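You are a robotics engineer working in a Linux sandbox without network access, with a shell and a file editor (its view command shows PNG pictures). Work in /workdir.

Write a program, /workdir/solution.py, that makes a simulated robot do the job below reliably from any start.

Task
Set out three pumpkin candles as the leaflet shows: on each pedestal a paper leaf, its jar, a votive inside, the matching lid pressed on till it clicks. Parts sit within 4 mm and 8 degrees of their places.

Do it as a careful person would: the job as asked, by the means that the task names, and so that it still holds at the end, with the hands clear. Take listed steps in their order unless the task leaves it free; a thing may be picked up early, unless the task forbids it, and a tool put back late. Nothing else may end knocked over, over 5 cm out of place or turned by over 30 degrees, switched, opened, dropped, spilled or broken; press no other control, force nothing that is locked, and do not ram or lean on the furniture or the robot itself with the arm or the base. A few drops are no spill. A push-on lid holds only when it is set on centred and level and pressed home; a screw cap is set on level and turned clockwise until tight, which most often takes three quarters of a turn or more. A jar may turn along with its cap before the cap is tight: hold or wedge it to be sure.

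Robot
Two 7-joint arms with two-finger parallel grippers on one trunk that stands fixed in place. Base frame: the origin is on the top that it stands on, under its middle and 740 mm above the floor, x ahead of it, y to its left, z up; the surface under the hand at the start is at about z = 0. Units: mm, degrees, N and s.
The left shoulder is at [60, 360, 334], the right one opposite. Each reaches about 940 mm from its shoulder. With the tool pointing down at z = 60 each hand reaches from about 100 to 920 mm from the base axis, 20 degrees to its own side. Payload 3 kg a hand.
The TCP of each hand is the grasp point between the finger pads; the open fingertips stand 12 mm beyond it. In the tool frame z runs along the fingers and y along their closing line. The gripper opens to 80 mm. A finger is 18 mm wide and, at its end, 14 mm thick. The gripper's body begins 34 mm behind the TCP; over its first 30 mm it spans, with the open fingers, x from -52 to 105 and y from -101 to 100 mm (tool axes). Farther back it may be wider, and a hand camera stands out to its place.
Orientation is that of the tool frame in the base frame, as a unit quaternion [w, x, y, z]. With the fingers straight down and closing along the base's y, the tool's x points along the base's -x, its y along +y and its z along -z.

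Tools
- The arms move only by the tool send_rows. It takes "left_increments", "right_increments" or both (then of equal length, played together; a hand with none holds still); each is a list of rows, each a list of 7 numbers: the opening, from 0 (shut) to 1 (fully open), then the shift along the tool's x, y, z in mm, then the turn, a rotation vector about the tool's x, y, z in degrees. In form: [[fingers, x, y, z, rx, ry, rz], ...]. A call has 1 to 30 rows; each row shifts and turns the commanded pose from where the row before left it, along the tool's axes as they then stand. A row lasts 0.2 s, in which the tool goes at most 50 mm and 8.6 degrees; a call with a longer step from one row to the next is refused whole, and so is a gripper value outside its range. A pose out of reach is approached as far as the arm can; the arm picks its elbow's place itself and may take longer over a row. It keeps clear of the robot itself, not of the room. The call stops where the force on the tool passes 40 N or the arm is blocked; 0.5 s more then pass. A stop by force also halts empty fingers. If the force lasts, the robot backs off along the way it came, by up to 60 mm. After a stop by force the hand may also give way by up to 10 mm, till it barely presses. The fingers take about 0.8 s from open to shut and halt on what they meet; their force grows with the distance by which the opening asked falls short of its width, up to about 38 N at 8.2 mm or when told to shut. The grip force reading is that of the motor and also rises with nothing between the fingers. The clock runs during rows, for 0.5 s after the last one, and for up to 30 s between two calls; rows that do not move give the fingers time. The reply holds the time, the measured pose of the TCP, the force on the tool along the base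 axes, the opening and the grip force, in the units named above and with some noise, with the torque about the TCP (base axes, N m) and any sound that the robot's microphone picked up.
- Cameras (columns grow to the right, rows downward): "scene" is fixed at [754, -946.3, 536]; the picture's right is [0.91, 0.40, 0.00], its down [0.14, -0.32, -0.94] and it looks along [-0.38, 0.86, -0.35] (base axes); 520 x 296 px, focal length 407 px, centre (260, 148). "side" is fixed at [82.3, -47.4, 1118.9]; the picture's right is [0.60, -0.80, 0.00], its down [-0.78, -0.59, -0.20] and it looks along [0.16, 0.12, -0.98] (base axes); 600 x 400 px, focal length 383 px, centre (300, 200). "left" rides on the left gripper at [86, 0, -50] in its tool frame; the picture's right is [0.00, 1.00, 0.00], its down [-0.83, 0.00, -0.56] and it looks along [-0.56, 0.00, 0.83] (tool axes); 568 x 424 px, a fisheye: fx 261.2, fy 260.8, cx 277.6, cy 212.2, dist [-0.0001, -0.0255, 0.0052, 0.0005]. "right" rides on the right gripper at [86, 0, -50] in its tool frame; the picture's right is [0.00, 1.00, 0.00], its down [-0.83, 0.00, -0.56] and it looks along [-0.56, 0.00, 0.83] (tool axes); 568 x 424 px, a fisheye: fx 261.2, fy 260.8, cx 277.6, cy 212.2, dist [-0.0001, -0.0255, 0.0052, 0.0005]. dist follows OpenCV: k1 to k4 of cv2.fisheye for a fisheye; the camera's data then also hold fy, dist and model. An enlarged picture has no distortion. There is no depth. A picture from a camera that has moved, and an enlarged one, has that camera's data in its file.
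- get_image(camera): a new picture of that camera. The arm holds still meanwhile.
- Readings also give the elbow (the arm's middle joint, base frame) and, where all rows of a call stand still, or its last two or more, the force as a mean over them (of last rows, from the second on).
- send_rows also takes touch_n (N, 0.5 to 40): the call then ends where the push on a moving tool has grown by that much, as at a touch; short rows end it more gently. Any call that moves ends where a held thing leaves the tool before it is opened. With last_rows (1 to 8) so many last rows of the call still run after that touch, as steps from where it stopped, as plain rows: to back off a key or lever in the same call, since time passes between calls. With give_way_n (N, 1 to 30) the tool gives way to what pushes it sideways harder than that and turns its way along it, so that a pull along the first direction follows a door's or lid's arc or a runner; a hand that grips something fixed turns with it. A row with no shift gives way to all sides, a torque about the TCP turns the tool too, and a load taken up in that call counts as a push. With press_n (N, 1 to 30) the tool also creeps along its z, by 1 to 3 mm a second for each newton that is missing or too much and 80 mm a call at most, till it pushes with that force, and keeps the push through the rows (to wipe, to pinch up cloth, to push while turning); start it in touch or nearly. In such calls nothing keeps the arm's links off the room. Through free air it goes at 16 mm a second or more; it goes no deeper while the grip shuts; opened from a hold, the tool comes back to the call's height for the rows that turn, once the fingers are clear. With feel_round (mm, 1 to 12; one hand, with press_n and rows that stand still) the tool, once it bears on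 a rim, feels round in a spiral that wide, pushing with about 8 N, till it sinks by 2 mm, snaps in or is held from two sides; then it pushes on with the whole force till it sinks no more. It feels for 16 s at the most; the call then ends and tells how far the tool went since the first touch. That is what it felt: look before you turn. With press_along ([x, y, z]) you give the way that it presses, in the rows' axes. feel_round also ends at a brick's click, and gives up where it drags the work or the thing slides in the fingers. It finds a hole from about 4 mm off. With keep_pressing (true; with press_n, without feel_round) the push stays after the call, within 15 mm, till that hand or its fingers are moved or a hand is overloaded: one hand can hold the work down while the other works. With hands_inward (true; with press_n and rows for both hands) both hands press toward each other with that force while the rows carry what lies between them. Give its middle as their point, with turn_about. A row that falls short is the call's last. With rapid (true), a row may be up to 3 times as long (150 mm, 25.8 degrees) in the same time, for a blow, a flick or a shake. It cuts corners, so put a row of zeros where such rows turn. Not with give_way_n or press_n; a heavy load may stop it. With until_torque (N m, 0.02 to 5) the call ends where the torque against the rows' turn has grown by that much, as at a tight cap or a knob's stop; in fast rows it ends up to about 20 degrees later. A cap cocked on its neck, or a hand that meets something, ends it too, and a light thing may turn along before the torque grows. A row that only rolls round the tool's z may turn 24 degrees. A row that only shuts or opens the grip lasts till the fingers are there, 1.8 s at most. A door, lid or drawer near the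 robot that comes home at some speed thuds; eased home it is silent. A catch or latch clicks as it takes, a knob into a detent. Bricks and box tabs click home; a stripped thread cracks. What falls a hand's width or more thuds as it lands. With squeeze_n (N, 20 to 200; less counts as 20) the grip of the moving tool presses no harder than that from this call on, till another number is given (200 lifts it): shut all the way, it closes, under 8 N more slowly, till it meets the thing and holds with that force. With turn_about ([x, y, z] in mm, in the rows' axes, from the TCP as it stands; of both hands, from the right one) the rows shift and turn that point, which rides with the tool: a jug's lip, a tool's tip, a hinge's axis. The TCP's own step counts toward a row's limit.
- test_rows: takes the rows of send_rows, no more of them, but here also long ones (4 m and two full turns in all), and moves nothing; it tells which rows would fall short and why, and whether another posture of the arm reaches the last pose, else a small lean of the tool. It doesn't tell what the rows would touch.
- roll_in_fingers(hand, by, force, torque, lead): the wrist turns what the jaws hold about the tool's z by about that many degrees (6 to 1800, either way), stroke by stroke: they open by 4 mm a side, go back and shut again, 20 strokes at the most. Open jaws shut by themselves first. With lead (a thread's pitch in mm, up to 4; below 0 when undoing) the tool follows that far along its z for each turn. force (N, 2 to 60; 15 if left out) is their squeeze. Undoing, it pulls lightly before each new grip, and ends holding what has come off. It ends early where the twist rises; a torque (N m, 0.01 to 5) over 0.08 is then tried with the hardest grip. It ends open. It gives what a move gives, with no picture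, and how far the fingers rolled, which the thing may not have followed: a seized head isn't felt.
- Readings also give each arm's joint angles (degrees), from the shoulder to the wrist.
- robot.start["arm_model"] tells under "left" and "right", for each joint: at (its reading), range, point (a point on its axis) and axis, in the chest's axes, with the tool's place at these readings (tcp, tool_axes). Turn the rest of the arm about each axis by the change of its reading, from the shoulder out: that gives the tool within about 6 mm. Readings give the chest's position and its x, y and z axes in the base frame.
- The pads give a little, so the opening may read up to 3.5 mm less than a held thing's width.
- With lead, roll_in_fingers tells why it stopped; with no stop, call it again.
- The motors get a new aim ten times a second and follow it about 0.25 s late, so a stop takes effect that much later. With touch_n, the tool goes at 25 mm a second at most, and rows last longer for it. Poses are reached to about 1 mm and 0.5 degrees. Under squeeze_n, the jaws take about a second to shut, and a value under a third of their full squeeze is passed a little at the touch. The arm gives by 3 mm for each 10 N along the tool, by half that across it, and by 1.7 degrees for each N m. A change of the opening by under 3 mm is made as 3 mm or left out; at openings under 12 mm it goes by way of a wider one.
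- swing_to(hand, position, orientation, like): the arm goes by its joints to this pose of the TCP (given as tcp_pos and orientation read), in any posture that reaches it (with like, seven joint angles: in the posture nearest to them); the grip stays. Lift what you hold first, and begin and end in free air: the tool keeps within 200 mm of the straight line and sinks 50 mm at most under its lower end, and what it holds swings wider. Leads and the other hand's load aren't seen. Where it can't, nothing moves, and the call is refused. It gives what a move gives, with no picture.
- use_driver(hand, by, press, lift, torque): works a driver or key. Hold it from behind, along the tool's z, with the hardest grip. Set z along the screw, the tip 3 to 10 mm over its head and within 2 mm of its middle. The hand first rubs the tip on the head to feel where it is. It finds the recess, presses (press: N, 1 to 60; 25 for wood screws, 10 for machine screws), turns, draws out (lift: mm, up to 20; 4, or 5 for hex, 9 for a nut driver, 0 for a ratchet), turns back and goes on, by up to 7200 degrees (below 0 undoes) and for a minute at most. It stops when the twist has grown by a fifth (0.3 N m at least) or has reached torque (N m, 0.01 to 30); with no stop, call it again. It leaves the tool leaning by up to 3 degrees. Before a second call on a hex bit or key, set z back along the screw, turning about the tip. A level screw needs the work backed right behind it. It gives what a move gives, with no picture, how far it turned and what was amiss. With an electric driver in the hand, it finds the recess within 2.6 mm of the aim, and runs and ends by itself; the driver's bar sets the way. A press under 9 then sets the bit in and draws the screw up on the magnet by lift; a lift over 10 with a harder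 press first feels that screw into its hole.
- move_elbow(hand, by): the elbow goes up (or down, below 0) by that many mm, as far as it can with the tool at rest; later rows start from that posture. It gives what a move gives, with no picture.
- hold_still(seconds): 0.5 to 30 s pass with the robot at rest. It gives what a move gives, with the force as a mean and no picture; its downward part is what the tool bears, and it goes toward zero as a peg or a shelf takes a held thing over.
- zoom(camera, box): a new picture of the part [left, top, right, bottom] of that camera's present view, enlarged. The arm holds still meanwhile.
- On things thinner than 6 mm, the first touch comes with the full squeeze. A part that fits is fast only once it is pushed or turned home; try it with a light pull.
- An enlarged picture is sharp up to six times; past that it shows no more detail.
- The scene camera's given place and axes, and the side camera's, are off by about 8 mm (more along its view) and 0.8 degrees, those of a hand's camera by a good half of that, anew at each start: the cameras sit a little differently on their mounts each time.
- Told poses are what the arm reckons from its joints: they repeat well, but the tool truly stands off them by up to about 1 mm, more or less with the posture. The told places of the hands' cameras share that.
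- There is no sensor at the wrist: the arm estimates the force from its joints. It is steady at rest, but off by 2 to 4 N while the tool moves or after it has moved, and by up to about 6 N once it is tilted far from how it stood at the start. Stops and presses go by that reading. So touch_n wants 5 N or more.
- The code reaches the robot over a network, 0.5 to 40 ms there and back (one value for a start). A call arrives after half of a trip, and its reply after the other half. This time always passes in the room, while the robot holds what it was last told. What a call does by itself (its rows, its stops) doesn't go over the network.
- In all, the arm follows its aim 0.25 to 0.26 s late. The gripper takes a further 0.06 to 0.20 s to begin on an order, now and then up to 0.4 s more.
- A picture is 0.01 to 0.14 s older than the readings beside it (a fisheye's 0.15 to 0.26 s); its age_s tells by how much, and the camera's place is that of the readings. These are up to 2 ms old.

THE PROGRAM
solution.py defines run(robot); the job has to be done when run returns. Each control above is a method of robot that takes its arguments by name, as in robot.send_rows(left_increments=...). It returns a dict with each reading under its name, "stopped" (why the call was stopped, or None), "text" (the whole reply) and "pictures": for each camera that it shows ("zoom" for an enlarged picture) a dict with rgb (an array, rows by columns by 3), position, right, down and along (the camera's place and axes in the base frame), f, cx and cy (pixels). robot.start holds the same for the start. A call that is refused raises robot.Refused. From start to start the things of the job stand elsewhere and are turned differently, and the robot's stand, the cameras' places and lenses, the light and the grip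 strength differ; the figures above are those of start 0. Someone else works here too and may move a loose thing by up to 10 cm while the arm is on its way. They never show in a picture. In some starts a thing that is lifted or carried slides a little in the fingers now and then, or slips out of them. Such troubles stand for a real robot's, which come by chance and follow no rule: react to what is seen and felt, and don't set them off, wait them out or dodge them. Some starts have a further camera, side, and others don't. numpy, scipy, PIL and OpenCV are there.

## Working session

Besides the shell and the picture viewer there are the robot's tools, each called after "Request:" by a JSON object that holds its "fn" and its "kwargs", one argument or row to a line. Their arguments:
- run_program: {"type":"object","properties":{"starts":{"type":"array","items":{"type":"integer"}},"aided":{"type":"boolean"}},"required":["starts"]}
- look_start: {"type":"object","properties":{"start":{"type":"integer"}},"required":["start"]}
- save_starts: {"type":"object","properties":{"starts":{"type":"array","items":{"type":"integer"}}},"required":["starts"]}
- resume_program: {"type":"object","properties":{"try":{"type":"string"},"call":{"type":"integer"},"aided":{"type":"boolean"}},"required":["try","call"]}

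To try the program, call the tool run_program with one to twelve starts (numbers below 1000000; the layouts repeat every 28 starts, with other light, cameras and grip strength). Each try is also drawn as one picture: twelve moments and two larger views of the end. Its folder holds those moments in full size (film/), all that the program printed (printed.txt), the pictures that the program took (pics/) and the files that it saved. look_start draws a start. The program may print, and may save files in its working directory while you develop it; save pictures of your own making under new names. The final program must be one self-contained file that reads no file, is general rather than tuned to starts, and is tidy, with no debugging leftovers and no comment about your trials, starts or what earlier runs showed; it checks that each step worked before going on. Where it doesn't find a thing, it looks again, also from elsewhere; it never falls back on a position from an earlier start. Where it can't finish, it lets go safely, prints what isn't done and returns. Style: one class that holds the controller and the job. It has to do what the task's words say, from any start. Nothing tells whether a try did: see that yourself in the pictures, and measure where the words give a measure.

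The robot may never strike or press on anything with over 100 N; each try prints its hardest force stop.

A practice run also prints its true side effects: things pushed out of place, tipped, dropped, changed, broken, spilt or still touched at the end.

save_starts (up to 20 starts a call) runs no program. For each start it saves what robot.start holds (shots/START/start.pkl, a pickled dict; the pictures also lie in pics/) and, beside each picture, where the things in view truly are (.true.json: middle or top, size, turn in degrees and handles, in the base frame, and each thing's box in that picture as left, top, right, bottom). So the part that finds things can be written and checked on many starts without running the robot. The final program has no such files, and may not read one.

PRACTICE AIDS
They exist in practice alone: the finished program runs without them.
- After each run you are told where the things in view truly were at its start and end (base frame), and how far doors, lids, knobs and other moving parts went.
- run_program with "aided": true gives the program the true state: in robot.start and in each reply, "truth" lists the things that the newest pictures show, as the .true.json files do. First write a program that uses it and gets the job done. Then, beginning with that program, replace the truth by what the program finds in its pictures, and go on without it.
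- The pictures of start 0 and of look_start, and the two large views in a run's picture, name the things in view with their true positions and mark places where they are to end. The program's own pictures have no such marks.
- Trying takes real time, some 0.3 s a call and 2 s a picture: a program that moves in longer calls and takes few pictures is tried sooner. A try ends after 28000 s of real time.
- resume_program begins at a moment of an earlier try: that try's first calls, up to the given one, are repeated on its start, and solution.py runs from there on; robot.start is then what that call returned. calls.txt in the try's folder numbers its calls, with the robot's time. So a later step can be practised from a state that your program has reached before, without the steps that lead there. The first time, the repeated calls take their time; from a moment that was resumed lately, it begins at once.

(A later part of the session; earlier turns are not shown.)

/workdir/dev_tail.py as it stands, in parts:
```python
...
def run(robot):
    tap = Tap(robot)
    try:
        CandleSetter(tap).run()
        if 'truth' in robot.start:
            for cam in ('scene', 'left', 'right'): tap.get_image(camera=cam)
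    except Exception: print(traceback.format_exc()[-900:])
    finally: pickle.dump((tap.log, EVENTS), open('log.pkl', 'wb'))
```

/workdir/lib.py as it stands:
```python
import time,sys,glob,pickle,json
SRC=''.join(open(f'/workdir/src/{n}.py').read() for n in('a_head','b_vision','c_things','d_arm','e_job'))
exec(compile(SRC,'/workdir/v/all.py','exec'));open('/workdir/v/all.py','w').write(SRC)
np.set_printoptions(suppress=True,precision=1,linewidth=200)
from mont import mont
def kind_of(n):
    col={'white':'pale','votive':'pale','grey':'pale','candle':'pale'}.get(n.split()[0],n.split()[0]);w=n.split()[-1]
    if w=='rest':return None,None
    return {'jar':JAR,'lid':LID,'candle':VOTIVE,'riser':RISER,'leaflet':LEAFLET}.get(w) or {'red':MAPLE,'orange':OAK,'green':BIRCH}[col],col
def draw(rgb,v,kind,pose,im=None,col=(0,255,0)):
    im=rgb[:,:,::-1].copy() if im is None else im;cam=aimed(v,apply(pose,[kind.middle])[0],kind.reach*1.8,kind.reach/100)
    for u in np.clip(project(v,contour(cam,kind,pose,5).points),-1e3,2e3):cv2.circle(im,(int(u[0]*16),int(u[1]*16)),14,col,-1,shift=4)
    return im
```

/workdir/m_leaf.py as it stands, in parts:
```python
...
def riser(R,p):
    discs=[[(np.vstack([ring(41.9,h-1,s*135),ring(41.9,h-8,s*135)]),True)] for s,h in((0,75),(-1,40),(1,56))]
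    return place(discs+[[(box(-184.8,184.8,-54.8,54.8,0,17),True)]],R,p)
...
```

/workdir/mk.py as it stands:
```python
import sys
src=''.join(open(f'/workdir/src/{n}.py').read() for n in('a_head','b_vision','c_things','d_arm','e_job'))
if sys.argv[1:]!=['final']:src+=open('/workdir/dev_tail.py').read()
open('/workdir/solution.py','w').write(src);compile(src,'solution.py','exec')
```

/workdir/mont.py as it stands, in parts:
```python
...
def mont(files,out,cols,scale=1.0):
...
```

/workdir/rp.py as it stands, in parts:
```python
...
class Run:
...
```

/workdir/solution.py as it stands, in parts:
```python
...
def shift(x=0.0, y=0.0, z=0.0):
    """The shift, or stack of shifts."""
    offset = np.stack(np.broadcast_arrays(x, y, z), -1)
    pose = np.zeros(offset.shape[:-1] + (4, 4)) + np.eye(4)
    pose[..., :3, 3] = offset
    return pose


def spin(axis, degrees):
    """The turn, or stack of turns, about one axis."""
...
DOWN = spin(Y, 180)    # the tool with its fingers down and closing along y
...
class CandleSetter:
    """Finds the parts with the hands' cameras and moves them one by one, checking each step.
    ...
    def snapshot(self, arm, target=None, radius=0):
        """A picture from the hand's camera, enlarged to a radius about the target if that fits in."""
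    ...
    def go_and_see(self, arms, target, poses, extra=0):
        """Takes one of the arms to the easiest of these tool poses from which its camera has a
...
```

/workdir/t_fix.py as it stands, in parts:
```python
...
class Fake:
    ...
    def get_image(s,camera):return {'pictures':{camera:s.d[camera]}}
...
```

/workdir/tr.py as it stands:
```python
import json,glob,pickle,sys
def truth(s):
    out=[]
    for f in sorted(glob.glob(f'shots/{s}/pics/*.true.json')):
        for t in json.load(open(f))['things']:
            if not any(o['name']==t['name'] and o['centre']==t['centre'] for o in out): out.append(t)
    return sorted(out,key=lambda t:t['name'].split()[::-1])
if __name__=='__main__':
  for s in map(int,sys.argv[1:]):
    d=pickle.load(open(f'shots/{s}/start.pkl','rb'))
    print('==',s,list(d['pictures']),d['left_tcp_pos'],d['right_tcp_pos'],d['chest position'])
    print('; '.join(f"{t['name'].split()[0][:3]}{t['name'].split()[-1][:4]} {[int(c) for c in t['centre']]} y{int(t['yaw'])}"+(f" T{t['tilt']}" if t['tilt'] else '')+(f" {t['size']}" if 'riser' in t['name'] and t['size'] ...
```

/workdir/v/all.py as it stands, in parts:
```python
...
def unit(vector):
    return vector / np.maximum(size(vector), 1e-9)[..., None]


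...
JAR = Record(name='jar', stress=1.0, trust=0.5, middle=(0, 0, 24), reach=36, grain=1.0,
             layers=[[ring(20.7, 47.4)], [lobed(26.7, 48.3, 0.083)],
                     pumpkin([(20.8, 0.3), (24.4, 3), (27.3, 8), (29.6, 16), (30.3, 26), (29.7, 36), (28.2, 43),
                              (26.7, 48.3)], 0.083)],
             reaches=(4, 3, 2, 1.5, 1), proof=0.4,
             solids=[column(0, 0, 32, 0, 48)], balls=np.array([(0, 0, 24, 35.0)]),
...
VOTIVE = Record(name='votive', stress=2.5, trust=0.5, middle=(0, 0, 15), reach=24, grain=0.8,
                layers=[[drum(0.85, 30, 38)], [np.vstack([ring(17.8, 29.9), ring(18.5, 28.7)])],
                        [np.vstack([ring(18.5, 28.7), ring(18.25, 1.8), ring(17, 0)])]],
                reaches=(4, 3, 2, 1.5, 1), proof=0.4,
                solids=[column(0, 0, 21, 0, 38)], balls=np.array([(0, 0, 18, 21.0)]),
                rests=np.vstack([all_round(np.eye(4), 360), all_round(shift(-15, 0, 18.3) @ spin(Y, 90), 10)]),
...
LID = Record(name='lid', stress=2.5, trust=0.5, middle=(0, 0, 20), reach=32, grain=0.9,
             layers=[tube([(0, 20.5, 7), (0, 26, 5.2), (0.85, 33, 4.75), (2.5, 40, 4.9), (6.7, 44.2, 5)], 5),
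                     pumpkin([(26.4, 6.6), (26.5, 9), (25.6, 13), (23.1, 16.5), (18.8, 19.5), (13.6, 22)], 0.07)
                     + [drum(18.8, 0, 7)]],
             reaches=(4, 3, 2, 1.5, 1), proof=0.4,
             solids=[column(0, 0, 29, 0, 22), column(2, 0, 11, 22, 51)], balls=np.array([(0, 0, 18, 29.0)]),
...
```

View /workdir/runs/033_start1269/film.png

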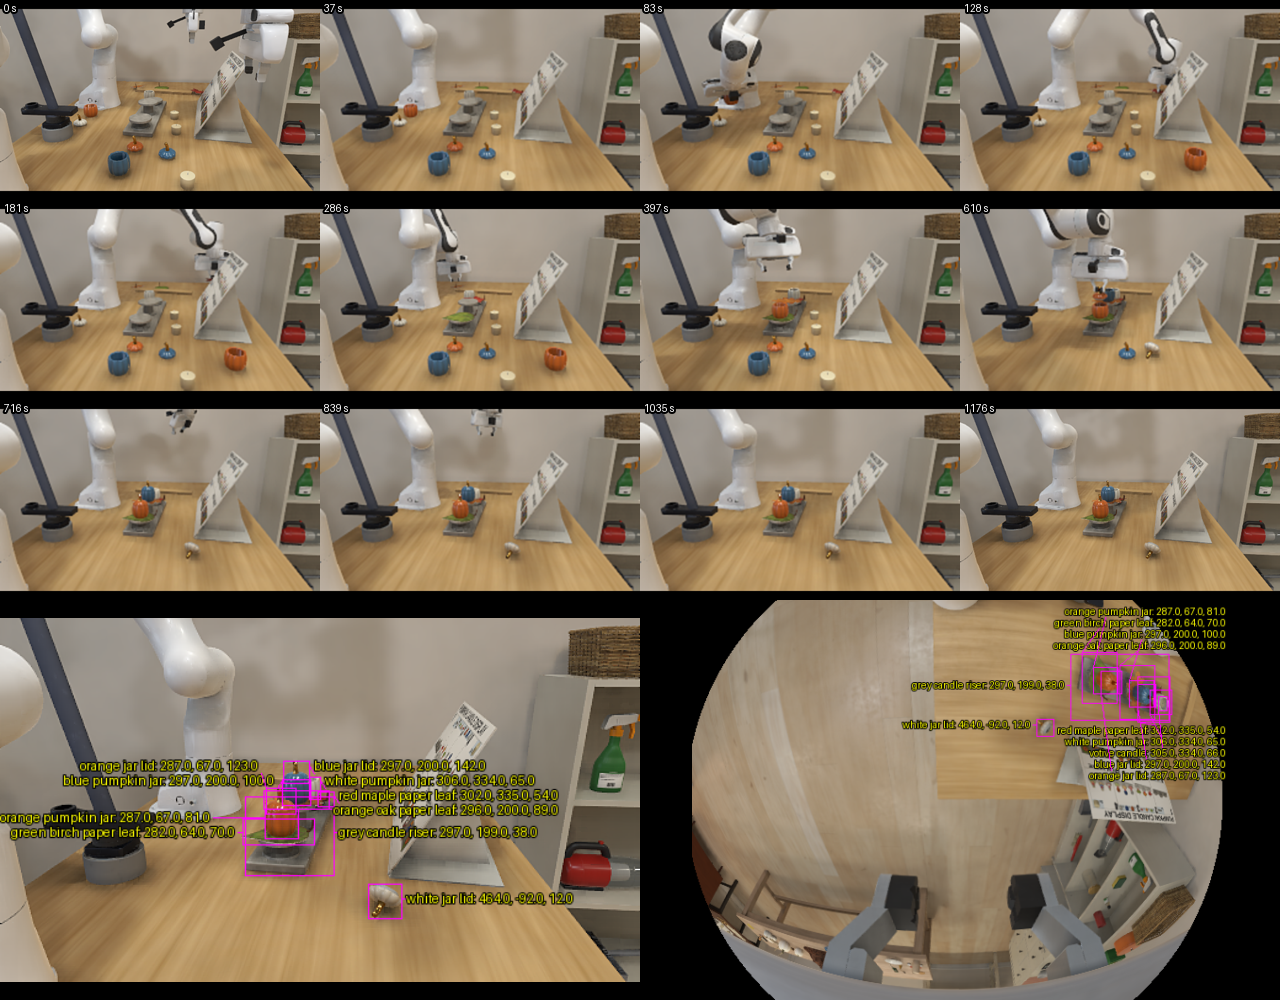

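```bash
cd /workdir && cp solution.py sol_033.py && cp -r src src_033 && ls runs/033_start1269/film | head -30; ls runs/033_start1269/pics | wc -l; tail -3 runs/033_start1269/printed.txt; awk 'NR>=395 && NR<=520' runs/033_start1269/calls.txt | awk '{printf "%s:%s:%s ", $1,$2,substr($4,1,5)}'; ls runs/033_start1269/pics | sed -n '100,140p' | tr '\n' ' '
```

```text
00_0s.png
01_37s.png
02_83s.png
03_128s.png
04_181s.png
05_286s.png
06_397s.png
07_610s.png
08_716s.png
09_839s.png
10_1035s.png
11_1176s.png
492
white lid: it was not found
white lid: it was not found
Not done: white lid
395:517.6:send_ 396:518.7:send_ 397:520.5:send_ 398:521.6:swing 399:522.6:hold_ 400:522.7:get_i 401:522.8:zoom 402:525.7:send_ 403:527.7:swing 404:529.5:swing 405:530.7:swing 406:531.7:hold_ 407:531.7:zoom 408:532.1:test_ 409:535.0:send_ 410:536.5:send_ 411:537.4:send_ 412:538.7:send_ 413:540.5:send_ 414:541.9:swing 415:542.9:swing 416:544.8:swing 417:546.0:swing 418:547.8:swing 419:548.8:hold_ 420:548.9:zoom 421:549.2:test_ 422:552.2:send_ 423:553.6:send_ 424:555.2:send_ 425:556.3:send_ 426:557.8:send_ 427:558.9:hold_ 428:558.9:zoom 429:560.4:send_ 430:562.2:swing 431:563.2:hold_ 432:563.3:zoom 433:563.6:test_ 434:566.5:send_ 435:568.0:send_ 436:568.9:send_ 437:570.1:send_ 438:571.5:send_ 439:573.2:swing 440:574.2:hold_ 441:574.2:get_i 442:574.5:zoom 443:577.0:send_ 444:578.8:swing 445:579.8:hold_ 446:579.9:zoom 447:580.1:test_ 448:583.1:send_ 449:584.5:send_ 450:585.5:send_ 451:586.8:send_ 452:588.5:send_ 453:590.2:send_ 454:592.1:swing 455:593.1:hold_ 456:593.1:zoom 457:593.4:test_ 458:596.4:send_ 459:597.8:send_ 460:598.8:send_ 461:599.9:send_ 462:601.6:send_ 463:604.0:swing 464:605.0:swing 465:606.0:hold_ 466:606.1:zoom 467:606.4:zoom 468:606.6:test_ 469:609.6:send_ 470:611.0:send_ 471:612.5:send_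 472:614.7:send_ 473:616.3:send_ 474:617.8:send_ 475:619.1:swing 476:620.1:hold_ 477:620.2:get_i 478:620.3:zoom 479:620.6:zoom 480:622.1:send_ 481:624.2:swing 482:625.2:hold_ 483:625.2:zoom 484:625.5:test_ 485:628.5:send_ 486:629.9:send_ 487:630.9:send_ 488:632.2:send_ 489:633.9:send_ 490:636.5:swing 491:637.6:hold_ 492:637.6:zoom 493:638.0:zoom 494:638.2:test_ 495:641.1:send_ 496:643.3:send_ 497:645.0:send_ 498:647.2:send_ 499:648.7:send_ 500:650.3:send_ 501:652.7:swing 502:653.7:hold_ 503:653.7:get_i 504:653.9:zoom 505:654.2:zoom 506:656.9:swing 507:658.0:hold_ 508:658.0:get_i 509:658.2:zoom 510:660.7:swing 511:662.3:swing 512:664.1:swing 513:665.9:swing 514:667.8:swing 515:668.9:swing 516:670.0:hold_ 517:670.0:get_i 518:672.3:swing 519:674.0:swing 520:675.6:swing 255_left.png 256_left.json 256_left.png 266_left.json 266_left.png 267_zoom.json 267_zoom.png 273_zoom.json 273_zoom.png 282_zoom.json 282_zoom.png 283_left.json 283_left.png 293_left.json 293_left.png 294_zoom.json 294_zoom.png 295_zoom.json 295_zoom.png 301_zoom.json 301_zoom.png 311_right.json 311_right.png 312_zoom.json 312_zoom.png 316_zoom.json 316_zoom.png 327_zoom.json 327_zoom.png 328_right.json 328_right.png 337_right.json 337_right.png 338_zoom.json 338_zoom.png 339_zoom.json 339_zoom.png 344_zoom.json 344_zoom.png 355_zoom.json 355_zoom.png 
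```

```bash
cd /workdir && python mk.py && python - <<'EOF'
from rp import *
for d in sorted(glob.glob('runs/02[2-9]_*')+glob.glob('runs/03[02]*')):
    if not os.path.exists(d+'/log.pkl'):continue
    R=Run(d)
    for e in R.events:
        if e['name'] in('pick','place') and 'slipped' in e.get('error',''):
            i=e['after']['n']-1;n,k,r=R.log[i];h=e['after']['active'];ld=[a['load'] for a in e['before']['arms']]
            print(d[5:],e['name'],i,n,np.round(r[h+'_tcp_pos']),ld,str(r['stopped'])[:60],r.get('heard'))
EOF
```

```text
025_start162 place 284 swing_to [476.  65. 138.] [None, 8] None None
026_start168 pick 211 send_rows [388. 426. 120.] [None, None] stopped in row 5 (left hand): the held thing left the tool;  None
027_start193 pick 149 send_rows [201. 296.  99.] [None, None] stopped in row 4 (right hand): the held thing left the tool; None
027_start193 pick 293 send_rows [538. -97.  94.] [None, None] stopped in row 5 (right hand): the held thing left the tool; None
027_start193 pick 351 send_rows [ 610. -119.   94.] [None, None] stopped in row 5 (right hand): the held thing left the tool; None
027_start194 pick 371 send_rows [ 393. -113.  127.] [None, None] stopped in row 6 (right hand): the held thing left the tool; None
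029_start205 pick 385 send_rows [289. -66. 102.] [None, None] stopped in row 5 (left hand): the held thing left the tool;  None
029_start206 pick 378 send_rows [ 461. -396.  105.] [None, None] stopped in row 5 (right hand): the held thing left the tool; None
029_start213 pick 248 send_rows [ 393. -200.   90.] [None, None] stopped in row 4 (left hand): the held thing left the tool;  None
030_start246 pick 260 send_rows [ 381. -378.  121.] [None, None] stopped in row 6 (right hand): the held thing left the tool; None
030_start251 pick 412 send_rows [ 333. -132.   98.] [None, None] stopped in row 5 (right hand): the held thing left the tool; None
```

Request:
{"fn": "run_program", "kwargs": {
  "starts": [1269,1240],
  "aided": true
}}

```text
start 1269: the program ran to its end; ended at 651 s after 501 calls; force stops 0; side effects: none; picture: runs/034_start1269/film.png
truly, at the start (base frame, mm): grey candle riser middle [297.0, 199.0, 38.0], turned -94.0 degrees; red maple paper leaf middle [536.0, 613.0, 23.0], turned 111.0 degrees; white pumpkin jar middle [267.0, 446.0, 24.0], turned 37.0 degrees; votive candle middle [453.0, -227.0, 19.0], turned 103.0 degrees; orange oak paper leaf middle [157.0, 690.0, 24.0], turned 94.0 degrees; blue pumpkin jar middle [272.0, -187.0, 24.0], turned -170.0 degrees; votive candle middle [419.0, 56.0, 19.0], turned -47.0 degrees; green birch paper leaf middle [318.0, 693.0, 14.0], turned -65.0 degrees; orange pumpkin jar middle [44.0, 196.0, 24.0], turned -41.0 degrees; votive candle middle [409.0, 198.0, 19.0], turned 16.0 degrees; white jar lid middle [37.0, 100.0, 25.0], turned -129.0 degrees; blue jar lid middle [396.0, -99.0, 25.0], turned -164.0 degrees; orange jar lid middle [291.0, -67.0, 25.0], turned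 149.0 degrees; candle leaflet middle [597.0, 219.0, 133.0], turned -96.0 degrees; leaf rest middle [331.0, 600.0, 8.0], turned -98.0 degrees
truly, at the end (base frame, mm): grey candle riser middle [297.0, 199.0, 38.0], turned -94.0 degrees; red maple paper leaf middle [303.0, 336.0, 54.0], turned 161.0 degrees; white pumpkin jar middle [307.0, 333.0, 65.0], turned -20.0 degrees; votive candle middle [287.0, 64.0, 82.0], turned 161.0 degrees; orange oak paper leaf middle [297.0, 200.0, 89.0], turned -174.0 degrees; blue pumpkin jar middle [296.0, 200.0, 100.0], turned -56.0 degrees; votive candle middle [296.0, 200.0, 101.0], turned -44.0 degrees; green birch paper leaf middle [283.0, 64.0, 70.0], turned -164.0 degrees; orange pumpkin jar middle [287.0, 64.0, 81.0], turned -57.0 degrees; votive candle middle [306.0, 333.0, 66.0], turned -34.0 degrees; white jar lid middle [307.0, 333.0, 107.0], turned -92.0 degrees; blue jar lid middle [296.0, 200.0, 142.0], turned -93.0 degrees; orange jar lid middle [287.0, 64.0, 123.0], turned -94.0 degrees
votive for the blue jar: it slipped out of the fingers
white jar: it sits 3.2 mm and 1 degrees off
All three candles are set out.

start 1240: the program ran to its end; ended at 524 s after 418 calls; force stops 0; side effects: none; picture: runs/034_start1240/film.png
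truly, at the start (base frame, mm): grey candle riser middle [320.0, 94.0, 38.0], turned -90.0 degrees; red maple paper leaf middle [513.0, 569.0, 22.0], turned -37.0 degrees; white pumpkin jar middle [494.0, 199.0, 24.0], turned -46.0 degrees; votive candle middle [325.0, -147.0, 19.0], turned -139.0 degrees; orange oak paper leaf middle [224.0, 442.0, 28.0], turned -57.0 degrees; blue pumpkin jar middle [193.0, 34.0, 24.0], turned 93.0 degrees; votive candle middle [121.0, -181.0, 19.0], turned -122.0 degrees; green birch paper leaf middle [361.0, 482.0, 30.0], turned -83.0 degrees; orange pumpkin jar middle [158.0, 168.0, 24.0], turned -135.0 degrees; votive candle middle [389.0, -202.0, 19.0], turned 97.0 degrees; white jar lid middle [595.0, -140.0, 25.0], turned -26.0 degrees; blue jar lid middle [533.0, -273.0, 25.0], turned -126.0 degrees; orange jar lid middle [227.0, -136.0, 25.0], turned 88.0 degrees; candle leaflet middle [667.0, 159.0, 133.0], turned -91.0 degrees
truly, at the end (base frame, mm): grey candle riser middle [320.0, 94.0, 38.0], turned -90.0 degrees; red maple paper leaf middle [315.0, 230.0, 54.0], turned 165.0 degrees; white pumpkin jar middle [319.0, 230.0, 65.0], turned 55.0 degrees; votive candle middle [320.0, 96.0, 101.0], turned 173.0 degrees; orange oak paper leaf middle [318.0, 95.0, 89.0], turned -170.0 degrees; blue pumpkin jar middle [320.0, 95.0, 100.0], turned 92.0 degrees; votive candle middle [318.0, 230.0, 66.0], turned 83.0 degrees; green birch paper leaf middle [316.0, -43.0, 70.0], turned -160.0 degrees; orange pumpkin jar middle [320.0, -41.0, 81.0], turned -160.0 degrees; votive candle middle [320.0, -39.0, 82.0], turned 85.0 degrees; white jar lid middle [319.0, 230.0, 107.0], turned -88.0 degrees; blue jar lid middle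 [320.0, 95.0, 142.0], turned -88.0 degrees; orange jar lid middle [320.0, -41.0, 123.0], turned -89.0 degrees
white lid: the fingers did not close on it
white lid: the white lid is not where it was
All three candles are set out.
```

```bash
cd /workdir && awk 'NR>=84 && NR<=170' runs/033_start1269/calls.txt | awk '{printf "%s:%s ", $1,substr($4,1,4)}'; echo; awk 'NR>=50 && NR<=190' runs/033_start1240/calls.txt | awk '{printf "%s:%s ", $1,substr($4,1,4)}'; cat mont.py | head -20
```

```text
84:hold 85:zoom 86:test 87:send 88:send 89:send 90:send 91:send 92:swin 93:send 94:send 95:send 96:send 97:send 98:hold 99:get_ 100:swin 101:send 102:send 103:send 104:send 105:send 106:hold 107:get_ 108:swin 109:swin 110:hold 111:get_ 112:test 113:send 114:send 115:send 116:swin 117:swin 118:swin 119:hold 120:get_ 121:test 122:send 123:send 124:send 125:swin 126:swin 127:swin 128:hold 129:get_ 130:test 131:send 132:send 133:send 134:swin 135:swin 136:hold 137:get_ 138:test 139:send 140:send 141:send 142:send 143:send 144:send 145:swin 146:hold 147:get_ 148:zoom 149:send 150:swin 151:hold 152:zoom 153:test 154:send 155:send 156:send 157:send 158:send 159:swin 160:hold 161:get_ 162:get_ 163:test 164:send 165:send 166:send 167:send 168:send 169:swin 170:hold 
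50:zoom 51:zoom 52:zoom 53:send 54:swin 55:swin 56:hold 57:zoom 58:test 59:send 60:send 61:send 62:send 63:send 64:swin 65:hold 66:get_ 67:get_ 68:test 69:send 70:send 71:send 72:send 73:send 74:swin 75:hold 76:get_ 77:zoom 78:send 79:swin 80:hold 81:zoom 82:test 83:send 84:send 85:send 86:send 87:send 88:swin 89:swin 90:hold 91:get_ 92:get_ 93:test 94:send 95:send 96:send 97:send 98:send 99:swin 100:hold 101:get_ 102:zoom 103:send 104:swin 105:swin 106:swin 107:swin 108:hold 109:zoom 110:test 111:send 112:send 113:send 114:send 115:send 116:swin 117:swin 118:swin 119:swin 120:hold 121:get_ 122:get_ 123:swin 124:swin 125:swin 126:swin 127:hold 128:get_ 129:test 130:send 131:send 132:send 133:swin 134:swin 135:swin 136:hold 137:get_ 138:test 139:send 140:send 141:send 142:swin 143:swin 144:swin 145:swin 146:swin 147:hold 148:get_ 149:test 150:send 151:send 152:send 153:swin 154:swin 155:swin 156:hold 157:get_ 158:test 159:send 160:send 161:send 162:send 163:send 164:send 165:swin 166:hold 167:get_ 168:zoom 169:swin 170:swin 171:send 172:swin 173:swin 174:hold 175:zoom 176:test 177:send 178:send 179:send 180:send 181:send 182:swin 183:swin 184:hold 185:get_ 186:get_ 187:test 188:send 189:send 190:send import sys,cv2,numpy as np
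def mont(files,out,cols,scale=1.0):
    ims=[cv2.imread(f) if isinstance(f,str) else f for f in files]
    ims=[i for i in ims if i is not None]
    ims=[cv2.resize(i,None,fx=scale,fy=scale,interpolation=cv2.INTER_CUBIC if scale>1 else cv2.INTER_AREA) for i in ims]
    H=max(i.shape[0] for i in ims);W=max(i.shape[1] for i in ims)
    rows=(len(ims)+cols-1)//cols
    M=np.zeros((rows*H,cols*W,3),np.uint8)
    for k,i in enumerate(ims):
        r,c=divmod(k,cols);M[r*H:r*H+i.shape[0],c*W:c*W+i.shape[1]]=i
    cv2.imwrite(out,M)
if __name__=='__main__':
    mont(sys.argv[4:],sys.argv[1],int(sys.argv[2]),float(sys.argv[3]))
```

```bash
cd /workdir && P=runs/033_start1269/pics; Q=runs/033_start1240/pics; python - <<EOF
from mont import mont
import cv2,glob
f=[glob.glob(p+'*.png')[0] for p in ('$P/099_','$P/147_','$Q/121_','$Q/167_','$P/441_','$P/442_')]
mont([cv2.resize(i,None,fx=318/i.shape[0],fy=318/i.shape[0],interpolation=cv2.INTER_AREA) for i in map(cv2.imread,f)],'v/a.png',3)
EOF
```

```text
Traceback (most recent call last):
  File "<stdin>", line 3, in <module>
IndexError: list index out of range
```

View /workdir/v/a.png

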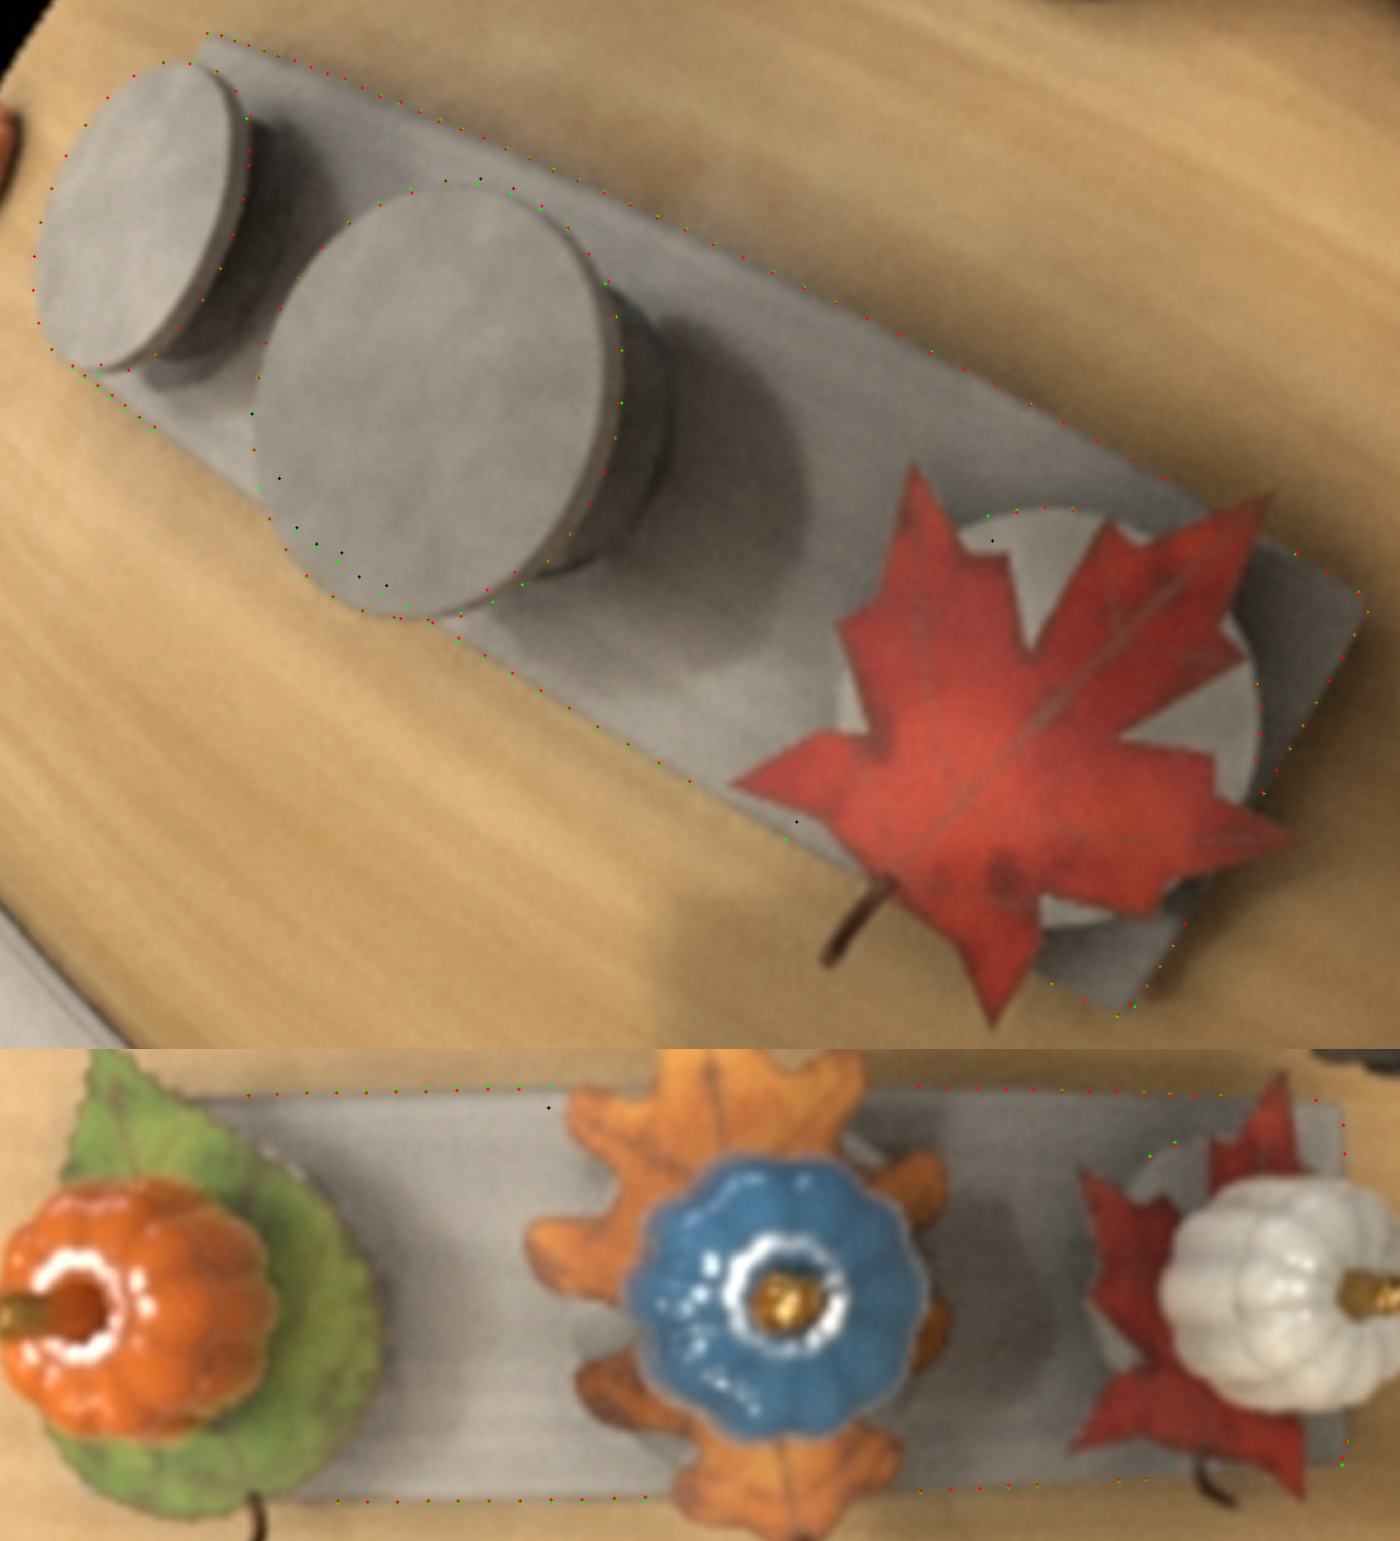

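```bash
cd /workdir && P=runs/033_start1269/pics; Q=runs/033_start1240/pics; ls $P | grep png | awk -F_ '($1>80&&$1<155)||($1>425&&$1<450)' | tr '\n' ' '; echo;  ls $Q | grep png | awk -F_ '($1>100&&$1<175)' | tr '\n' ' '
```

```text
085_zoom.png 095_zoom.png 104_zoom.png 121_left.png 131_left.png 136_left.png 146_left.png 428_zoom.png 437_zoom.png 438_zoom.png 448_right.png 449_zoom.png 
109_left.png 110_left.png 120_left.png 121_zoom.png 129_zoom.png 143_left.png 144_left.png 151_left.png 162_left.png 174_left.png 
```

```bash
cd /workdir && cat > pc.py <<'EOF'
import glob,os
def pics(run):
    d=glob.glob(f'runs/{run}*')[0]
    calls=[int(l.split()[0]) for l in open(d+'/calls.txt') if l.split()[-1] in('zoom','get_image')]
    files=sorted((f for f in glob.glob(d+'/pics/*.png') if not os.path.basename(f).startswith('000')),key=lambda f:int(os.path.basename(f).split('_')[0]))
    return dict(zip(calls,files))
EOF
python - <<'EOF'
from mont import mont
from pc import pics
import cv2
P,Q=pics('033_start1269'),pics('033_start1240')
f=[P[99],P[147],Q[121],Q[167],P[441],P[442]];print(f)
mont([cv2.resize(i,None,fx=318/i.shape[0],fy=318/i.shape[0],interpolation=cv2.INTER_AREA) for i in map(cv2.imread,f)],'v/slip1.png',3)
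EOF
```

```text
['runs/033_start1269/pics/121_left.png', 'runs/033_start1269/pics/177_left.png', 'runs/033_start1240/pics/143_left.png', 'runs/033_start1240/pics/196_left.png', 'runs/033_start1269/pics/490_right.png', 'runs/033_start1269/pics/491_zoom.png']
```

View /workdir/v/slip1.png

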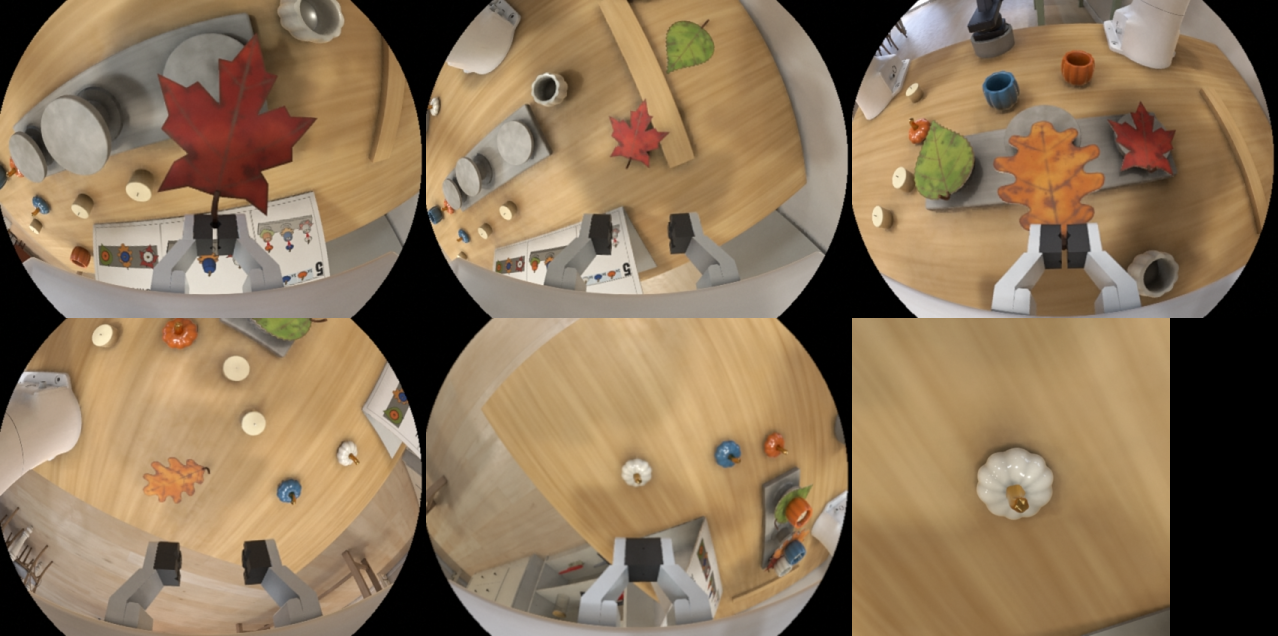

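```bash
cd /workdir && cat lib.py | head -40; cat > t_droop.py <<'EOF'
from lib import *
from pc import pics
import json
def load(f):
    j=json.load(open(f[:-4]+'.json'));return j
P,Q=pics('033_start1269'),pics('033_start1240')
print(load(P[99]))
EOF
python t_droop.py; cat mkreplay.py | head -30
```

```text
import time,sys,glob,pickle,json
SRC=''.join(open(f'/workdir/src/{n}.py').read() for n in('a_head','b_vision','c_things','d_arm','e_job'))
exec(compile(SRC,'/workdir/v/all.py','exec'));open('/workdir/v/all.py','w').write(SRC)
np.set_printoptions(suppress=True,precision=1,linewidth=200)
from mont import mont
def kind_of(n):
    col={'white':'pale','votive':'pale','grey':'pale','candle':'pale'}.get(n.split()[0],n.split()[0]);w=n.split()[-1]
    if w=='rest':return None,None
    return {'jar':JAR,'lid':LID,'candle':VOTIVE,'riser':RISER,'leaflet':LEAFLET}.get(w) or {'red':MAPLE,'orange':OAK,'green':BIRCH}[col],col
def draw(rgb,v,kind,pose,im=None,col=(0,255,0)):
    im=rgb[:,:,::-1].copy() if im is None else im;cam=aimed(v,apply(pose,[kind.middle])[0],kind.reach*1.8,kind.reach/100)
    for u in np.clip(project(v,contour(cam,kind,pose,5).points),-1e3,2e3):cv2.circle(im,(int(u[0]*16),int(u[1]*16)),14,col,-1,shift=4)
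    return im
{'position': [275.1, 345.7, 202.5], 'right': [0.3301, 0.944, -0.0013], 'down': [0.7819, -0.2726, 0.5606], 'along': [0.5289, -0.1861, -0.828], 'f': 261.2, 'cx': 277.6, 'cy': 212.2, 'fy': 260.8, 'dist': [-0.0001, -0.0255, 0.0052, 0.0005], 'model': 'fisheye', 'age_s': 0.207}
from rp import *
R=Run(sys.argv[1]);a,b=map(int,sys.argv[2:4])
calls=[(n,k) for n,k,r in R.log[a+1:b] if n in('send_rows','swing_to')]
open('solution.py','w').write(f'''CALLS={calls!r}
def run(robot):
    def look(t):
        r=robot.get_image(camera='scene');print(t,[(x['centre'],x['yaw'],x['tilt']) for x in r['truth'] if 'leaflet' in x['name']])
        robot.zoom(camera='scene',box=BOX)
    look('start')
    for n,k in CALLS:
        getattr(robot,n)(**k);look(n)
BOX={sys.argv[4]}
''')
```

```bash
cd /workdir && cat > mkdev.py <<'EOF'
"""solution.py = src + dev logging + a custom scenario (file defines scenario(c, tap))"""
import sys
src=''.join(open(f'/workdir/src/{n}.py').read() for n in('a_head','b_vision','c_things','d_arm','e_job'))
tail=open('/workdir/dev_tail.py').read().replace('CandleSetter(tap).run()','scenario(CandleSetter(tap), tap)')
src+=tail+'\nARGS='+repr(sys.argv[2:])+'\n'+open(sys.argv[1]).read()
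open('/workdir/solution.py','w').write(src);compile(src,'solution.py','exec')
EOF
cat > s_peek.py <<'EOF'
def scenario(c, tap):
    arm = c.arms[1]
    r = tap.get_image(camera='scene'); t = next(t for t in r['truth'] if t['name'] == 'white jar lid'); print(t)
    c.leaflet.pose = shift(597, 219) @ spin(Z, -96); c.riser.pose = shift(297, 199) @ spin(Z, -94); c.wall = 800
    mid = np.array(t['centre'])
    for yaw, lean, d in ((0, 20, 200), (90, 20, 200), (180, 0, 250), (270, 30, 200)):
        P = shift(*mid) @ spin(Z, yaw) @ spin(Y, lean) @ DOWN @ shift(0.56 * d - 86, 0, 50 - 0.83 * d)
        try: c.go_and_see([arm], mid, P[None]); c.snapshot(arm, mid, 50)
        except RuntimeError as e: print(yaw, e)
EOF
python mkdev.py s_peek.py
```

```text
(no output)
```

Request:
{"fn": "resume_program", "kwargs": {
  "try": "033_start1269",
  "call": 455,
  "aided": true
}}

```text
start 1269: the program ran to its end; ended at 588 s after 0 calls; force stops 1, the hardest at 40 N; side effects: none; picture: runs/035_start1269/film.png
truly, at the start (base frame, mm): grey candle riser middle [297.0, 199.0, 38.0], turned -94.0 degrees; red maple paper leaf middle [536.0, 613.0, 23.0], turned 111.0 degrees; white pumpkin jar middle [267.0, 446.0, 24.0], turned 37.0 degrees; votive candle middle [453.0, -227.0, 19.0], turned 103.0 degrees; orange oak paper leaf middle [157.0, 690.0, 24.0], turned 94.0 degrees; blue pumpkin jar middle [272.0, -187.0, 24.0], turned -170.0 degrees; votive candle middle [419.0, 56.0, 19.0], turned -47.0 degrees; green birch paper leaf middle [318.0, 693.0, 14.0], turned -65.0 degrees; orange pumpkin jar middle [44.0, 196.0, 24.0], turned -41.0 degrees; votive candle middle [409.0, 198.0, 19.0], turned 16.0 degrees; white jar lid middle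 [37.0, 100.0, 25.0], turned -129.0 degrees; blue jar lid middle [396.0, -99.0, 25.0], turned -164.0 degrees; orange jar lid middle [291.0, -67.0, 25.0], turned 149.0 degrees; candle leaflet middle [597.0, 219.0, 133.0], turned -96.0 degrees; leaf rest middle [331.0, 600.0, 8.0], turned -98.0 degrees
truly, at the end (base frame, mm): grey candle riser middle [297.0, 199.0, 38.0], turned -94.0 degrees; red maple paper leaf middle [303.0, 336.0, 54.0], turned 160.0 degrees; white pumpkin jar middle [306.0, 335.0, 65.0], turned -21.0 degrees; votive candle middle [287.0, 65.0, 76.0], turned 161.0 degrees; orange oak paper leaf middle [296.0, 199.0, 89.0], turned -173.0 degrees; blue pumpkin jar middle [296.0, 199.0, 100.0], turned -57.0 degrees; votive candle middle [297.0, 200.0, 101.0], turned -28.0 degrees; green birch paper leaf middle [283.0, 64.0, 70.0], turned -164.0 degrees; orange pumpkin jar middle [593.0, -145.0, 24.0], turned -117.0 degrees; votive candle middle [305.0, 335.0, 66.0], turned -35.0 degrees; white jar lid middle [441.0, -260.0, 12.0], turned -26.0 degrees; blue jar lid middle [396.0, -99.0, 25.0], turned -164.0 degrees; orange jar lid middle [291.0, -67.0, 25.0], turned 149.0 degrees; candle leaflet middle [597.0, 219.0, 133.0], turned -96.0 degrees
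Traceback (most recent call last):
  File "solution.py", line 1742, in run
    scenario(CandleSetter(tap), tap)
             ~~~~~~~~~~~~^^^^^
  File "solution.py", line 850, in __init__
    self.arms = [Record(name=name, sign=sign, lens=make_view(robot.start['pictures'][name]),
                                                             ~~~~~~~~~~~~~~~~~~~~~~~^^^^^^
KeyError: 'left'
```

```bash
cd /workdir && cat > t_rest.py <<'EOF'
from lib import *
from scipy.spatial import ConvexHull
from scipy.optimize import minimize
for name,kind,com in(('lid',LID,(0.2,0,14)),('jar',JAR,(0,0,21)),('votive',VOTIVE,(0,0,15))):
    pts=np.vstack(sum(kind.layers,[]));out={}
    rng=np.random.default_rng(0)
    for k in range(400):
        u=unit(rng.normal(size=3))
        h=lambda u:((pts-com)@u).max()
        for s in(.05,.02,.005):
            for _ in range(150):
                v=unit(u+s*rng.normal(size=3))
                if h(v)<h(u):u=v
        up=-u;key=(round(np.degrees(np.arccos(up[2]))/2)*2,round(np.degrees(np.arctan2(up[1],up[0]))/6)*6 if name=='lid' and up[2]<.9 else 0)
        o=out.setdefault(key,[0,h(u),((pts-[0,0,{'lid':25,'jar':24,'votive':19}[name]])@u).max()]);o[0]+=1
    for k,v in sorted(out.items()):
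        if v[0]>2:print(name,'tilt,az of up',k,v[0],'com height %.1f middle %.1f'%tuple(v[1:]))
EOF
python t_rest.py; python - <<'EOF'
import json,glob
print([t for t in json.load(open(glob.glob('/workdir/shots/4/pics/*scene*.true.json')[0])) ][:0])
from tr import truth
print([t for t in truth(4) if 'white' in t['name']])
EOF
```

```text
lid tilt,az of up (0, 0) 137 com height 14.0 middle 25.0
lid tilt,az of up (118, -162) 36 com height 21.3 middle 16.3
lid tilt,az of up (118, -126) 24 com height 21.2 middle 16.1
lid tilt,az of up (118, 126) 20 com height 21.2 middle 16.1
lid tilt,az of up (118, 162) 21 com height 21.3 middle 16.3
lid tilt,az of up (122, -90) 26 com height 20.3 middle 14.4
lid tilt,az of up (122, 90) 29 com height 20.3 middle 14.4
lid tilt,az of up (126, -54) 13 com height 19.7 middle 13.1
lid tilt,az of up (126, 54) 22 com height 19.7 middle 13.1
lid tilt,az of up (128, 42) 4 com height 19.7 middle 12.9
lid tilt,az of up (130, -18) 26 com height 19.1 middle 12.0
lid tilt,az of up (130, 18) 22 com height 19.1 middle 12.0
lid tilt,az of up (132, 0) 6 com height 19.2 middle 11.8
jar tilt,az of up (0, 0) 76 com height 20.7 middle 23.7
jar tilt,az of up (60, 0) 4 com height 29.4 middle 30.9
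jar tilt,az of up (74, 0) 101 com height 28.9 middle 29.7
jar tilt,az of up (86, 0) 158 com height 28.9 middle 29.1
jar tilt,az of up (180, 0) 61 com height 27.3 middle 24.3
votive tilt,az of up (0, 0) 70 com height 15.0 middle 19.0
votive tilt,az of up (90, 0) 257 com height 18.3 middle 18.4
votive tilt,az of up (154, 0) 73 com height 21.1 middle 17.5
[]
[{'name': 'white pumpkin jar', 'centre': [194.0, 316.0, 29.0], 'size': [59.0, 59.0, 48.0], 'yaw': -70.0, 'tilt': 86, 'foot_top_z': [-4.0, 62.0]}, {'name': 'white jar lid', 'centre': [409.0, -205.0, 25.0], 'size': [53.0, 53.0, 50.0], 'yaw': -34.0, 'tilt': 0, 'foot_top_z': [0.0, 50.0], 'box': [82, 32, 122, 75]}]
```

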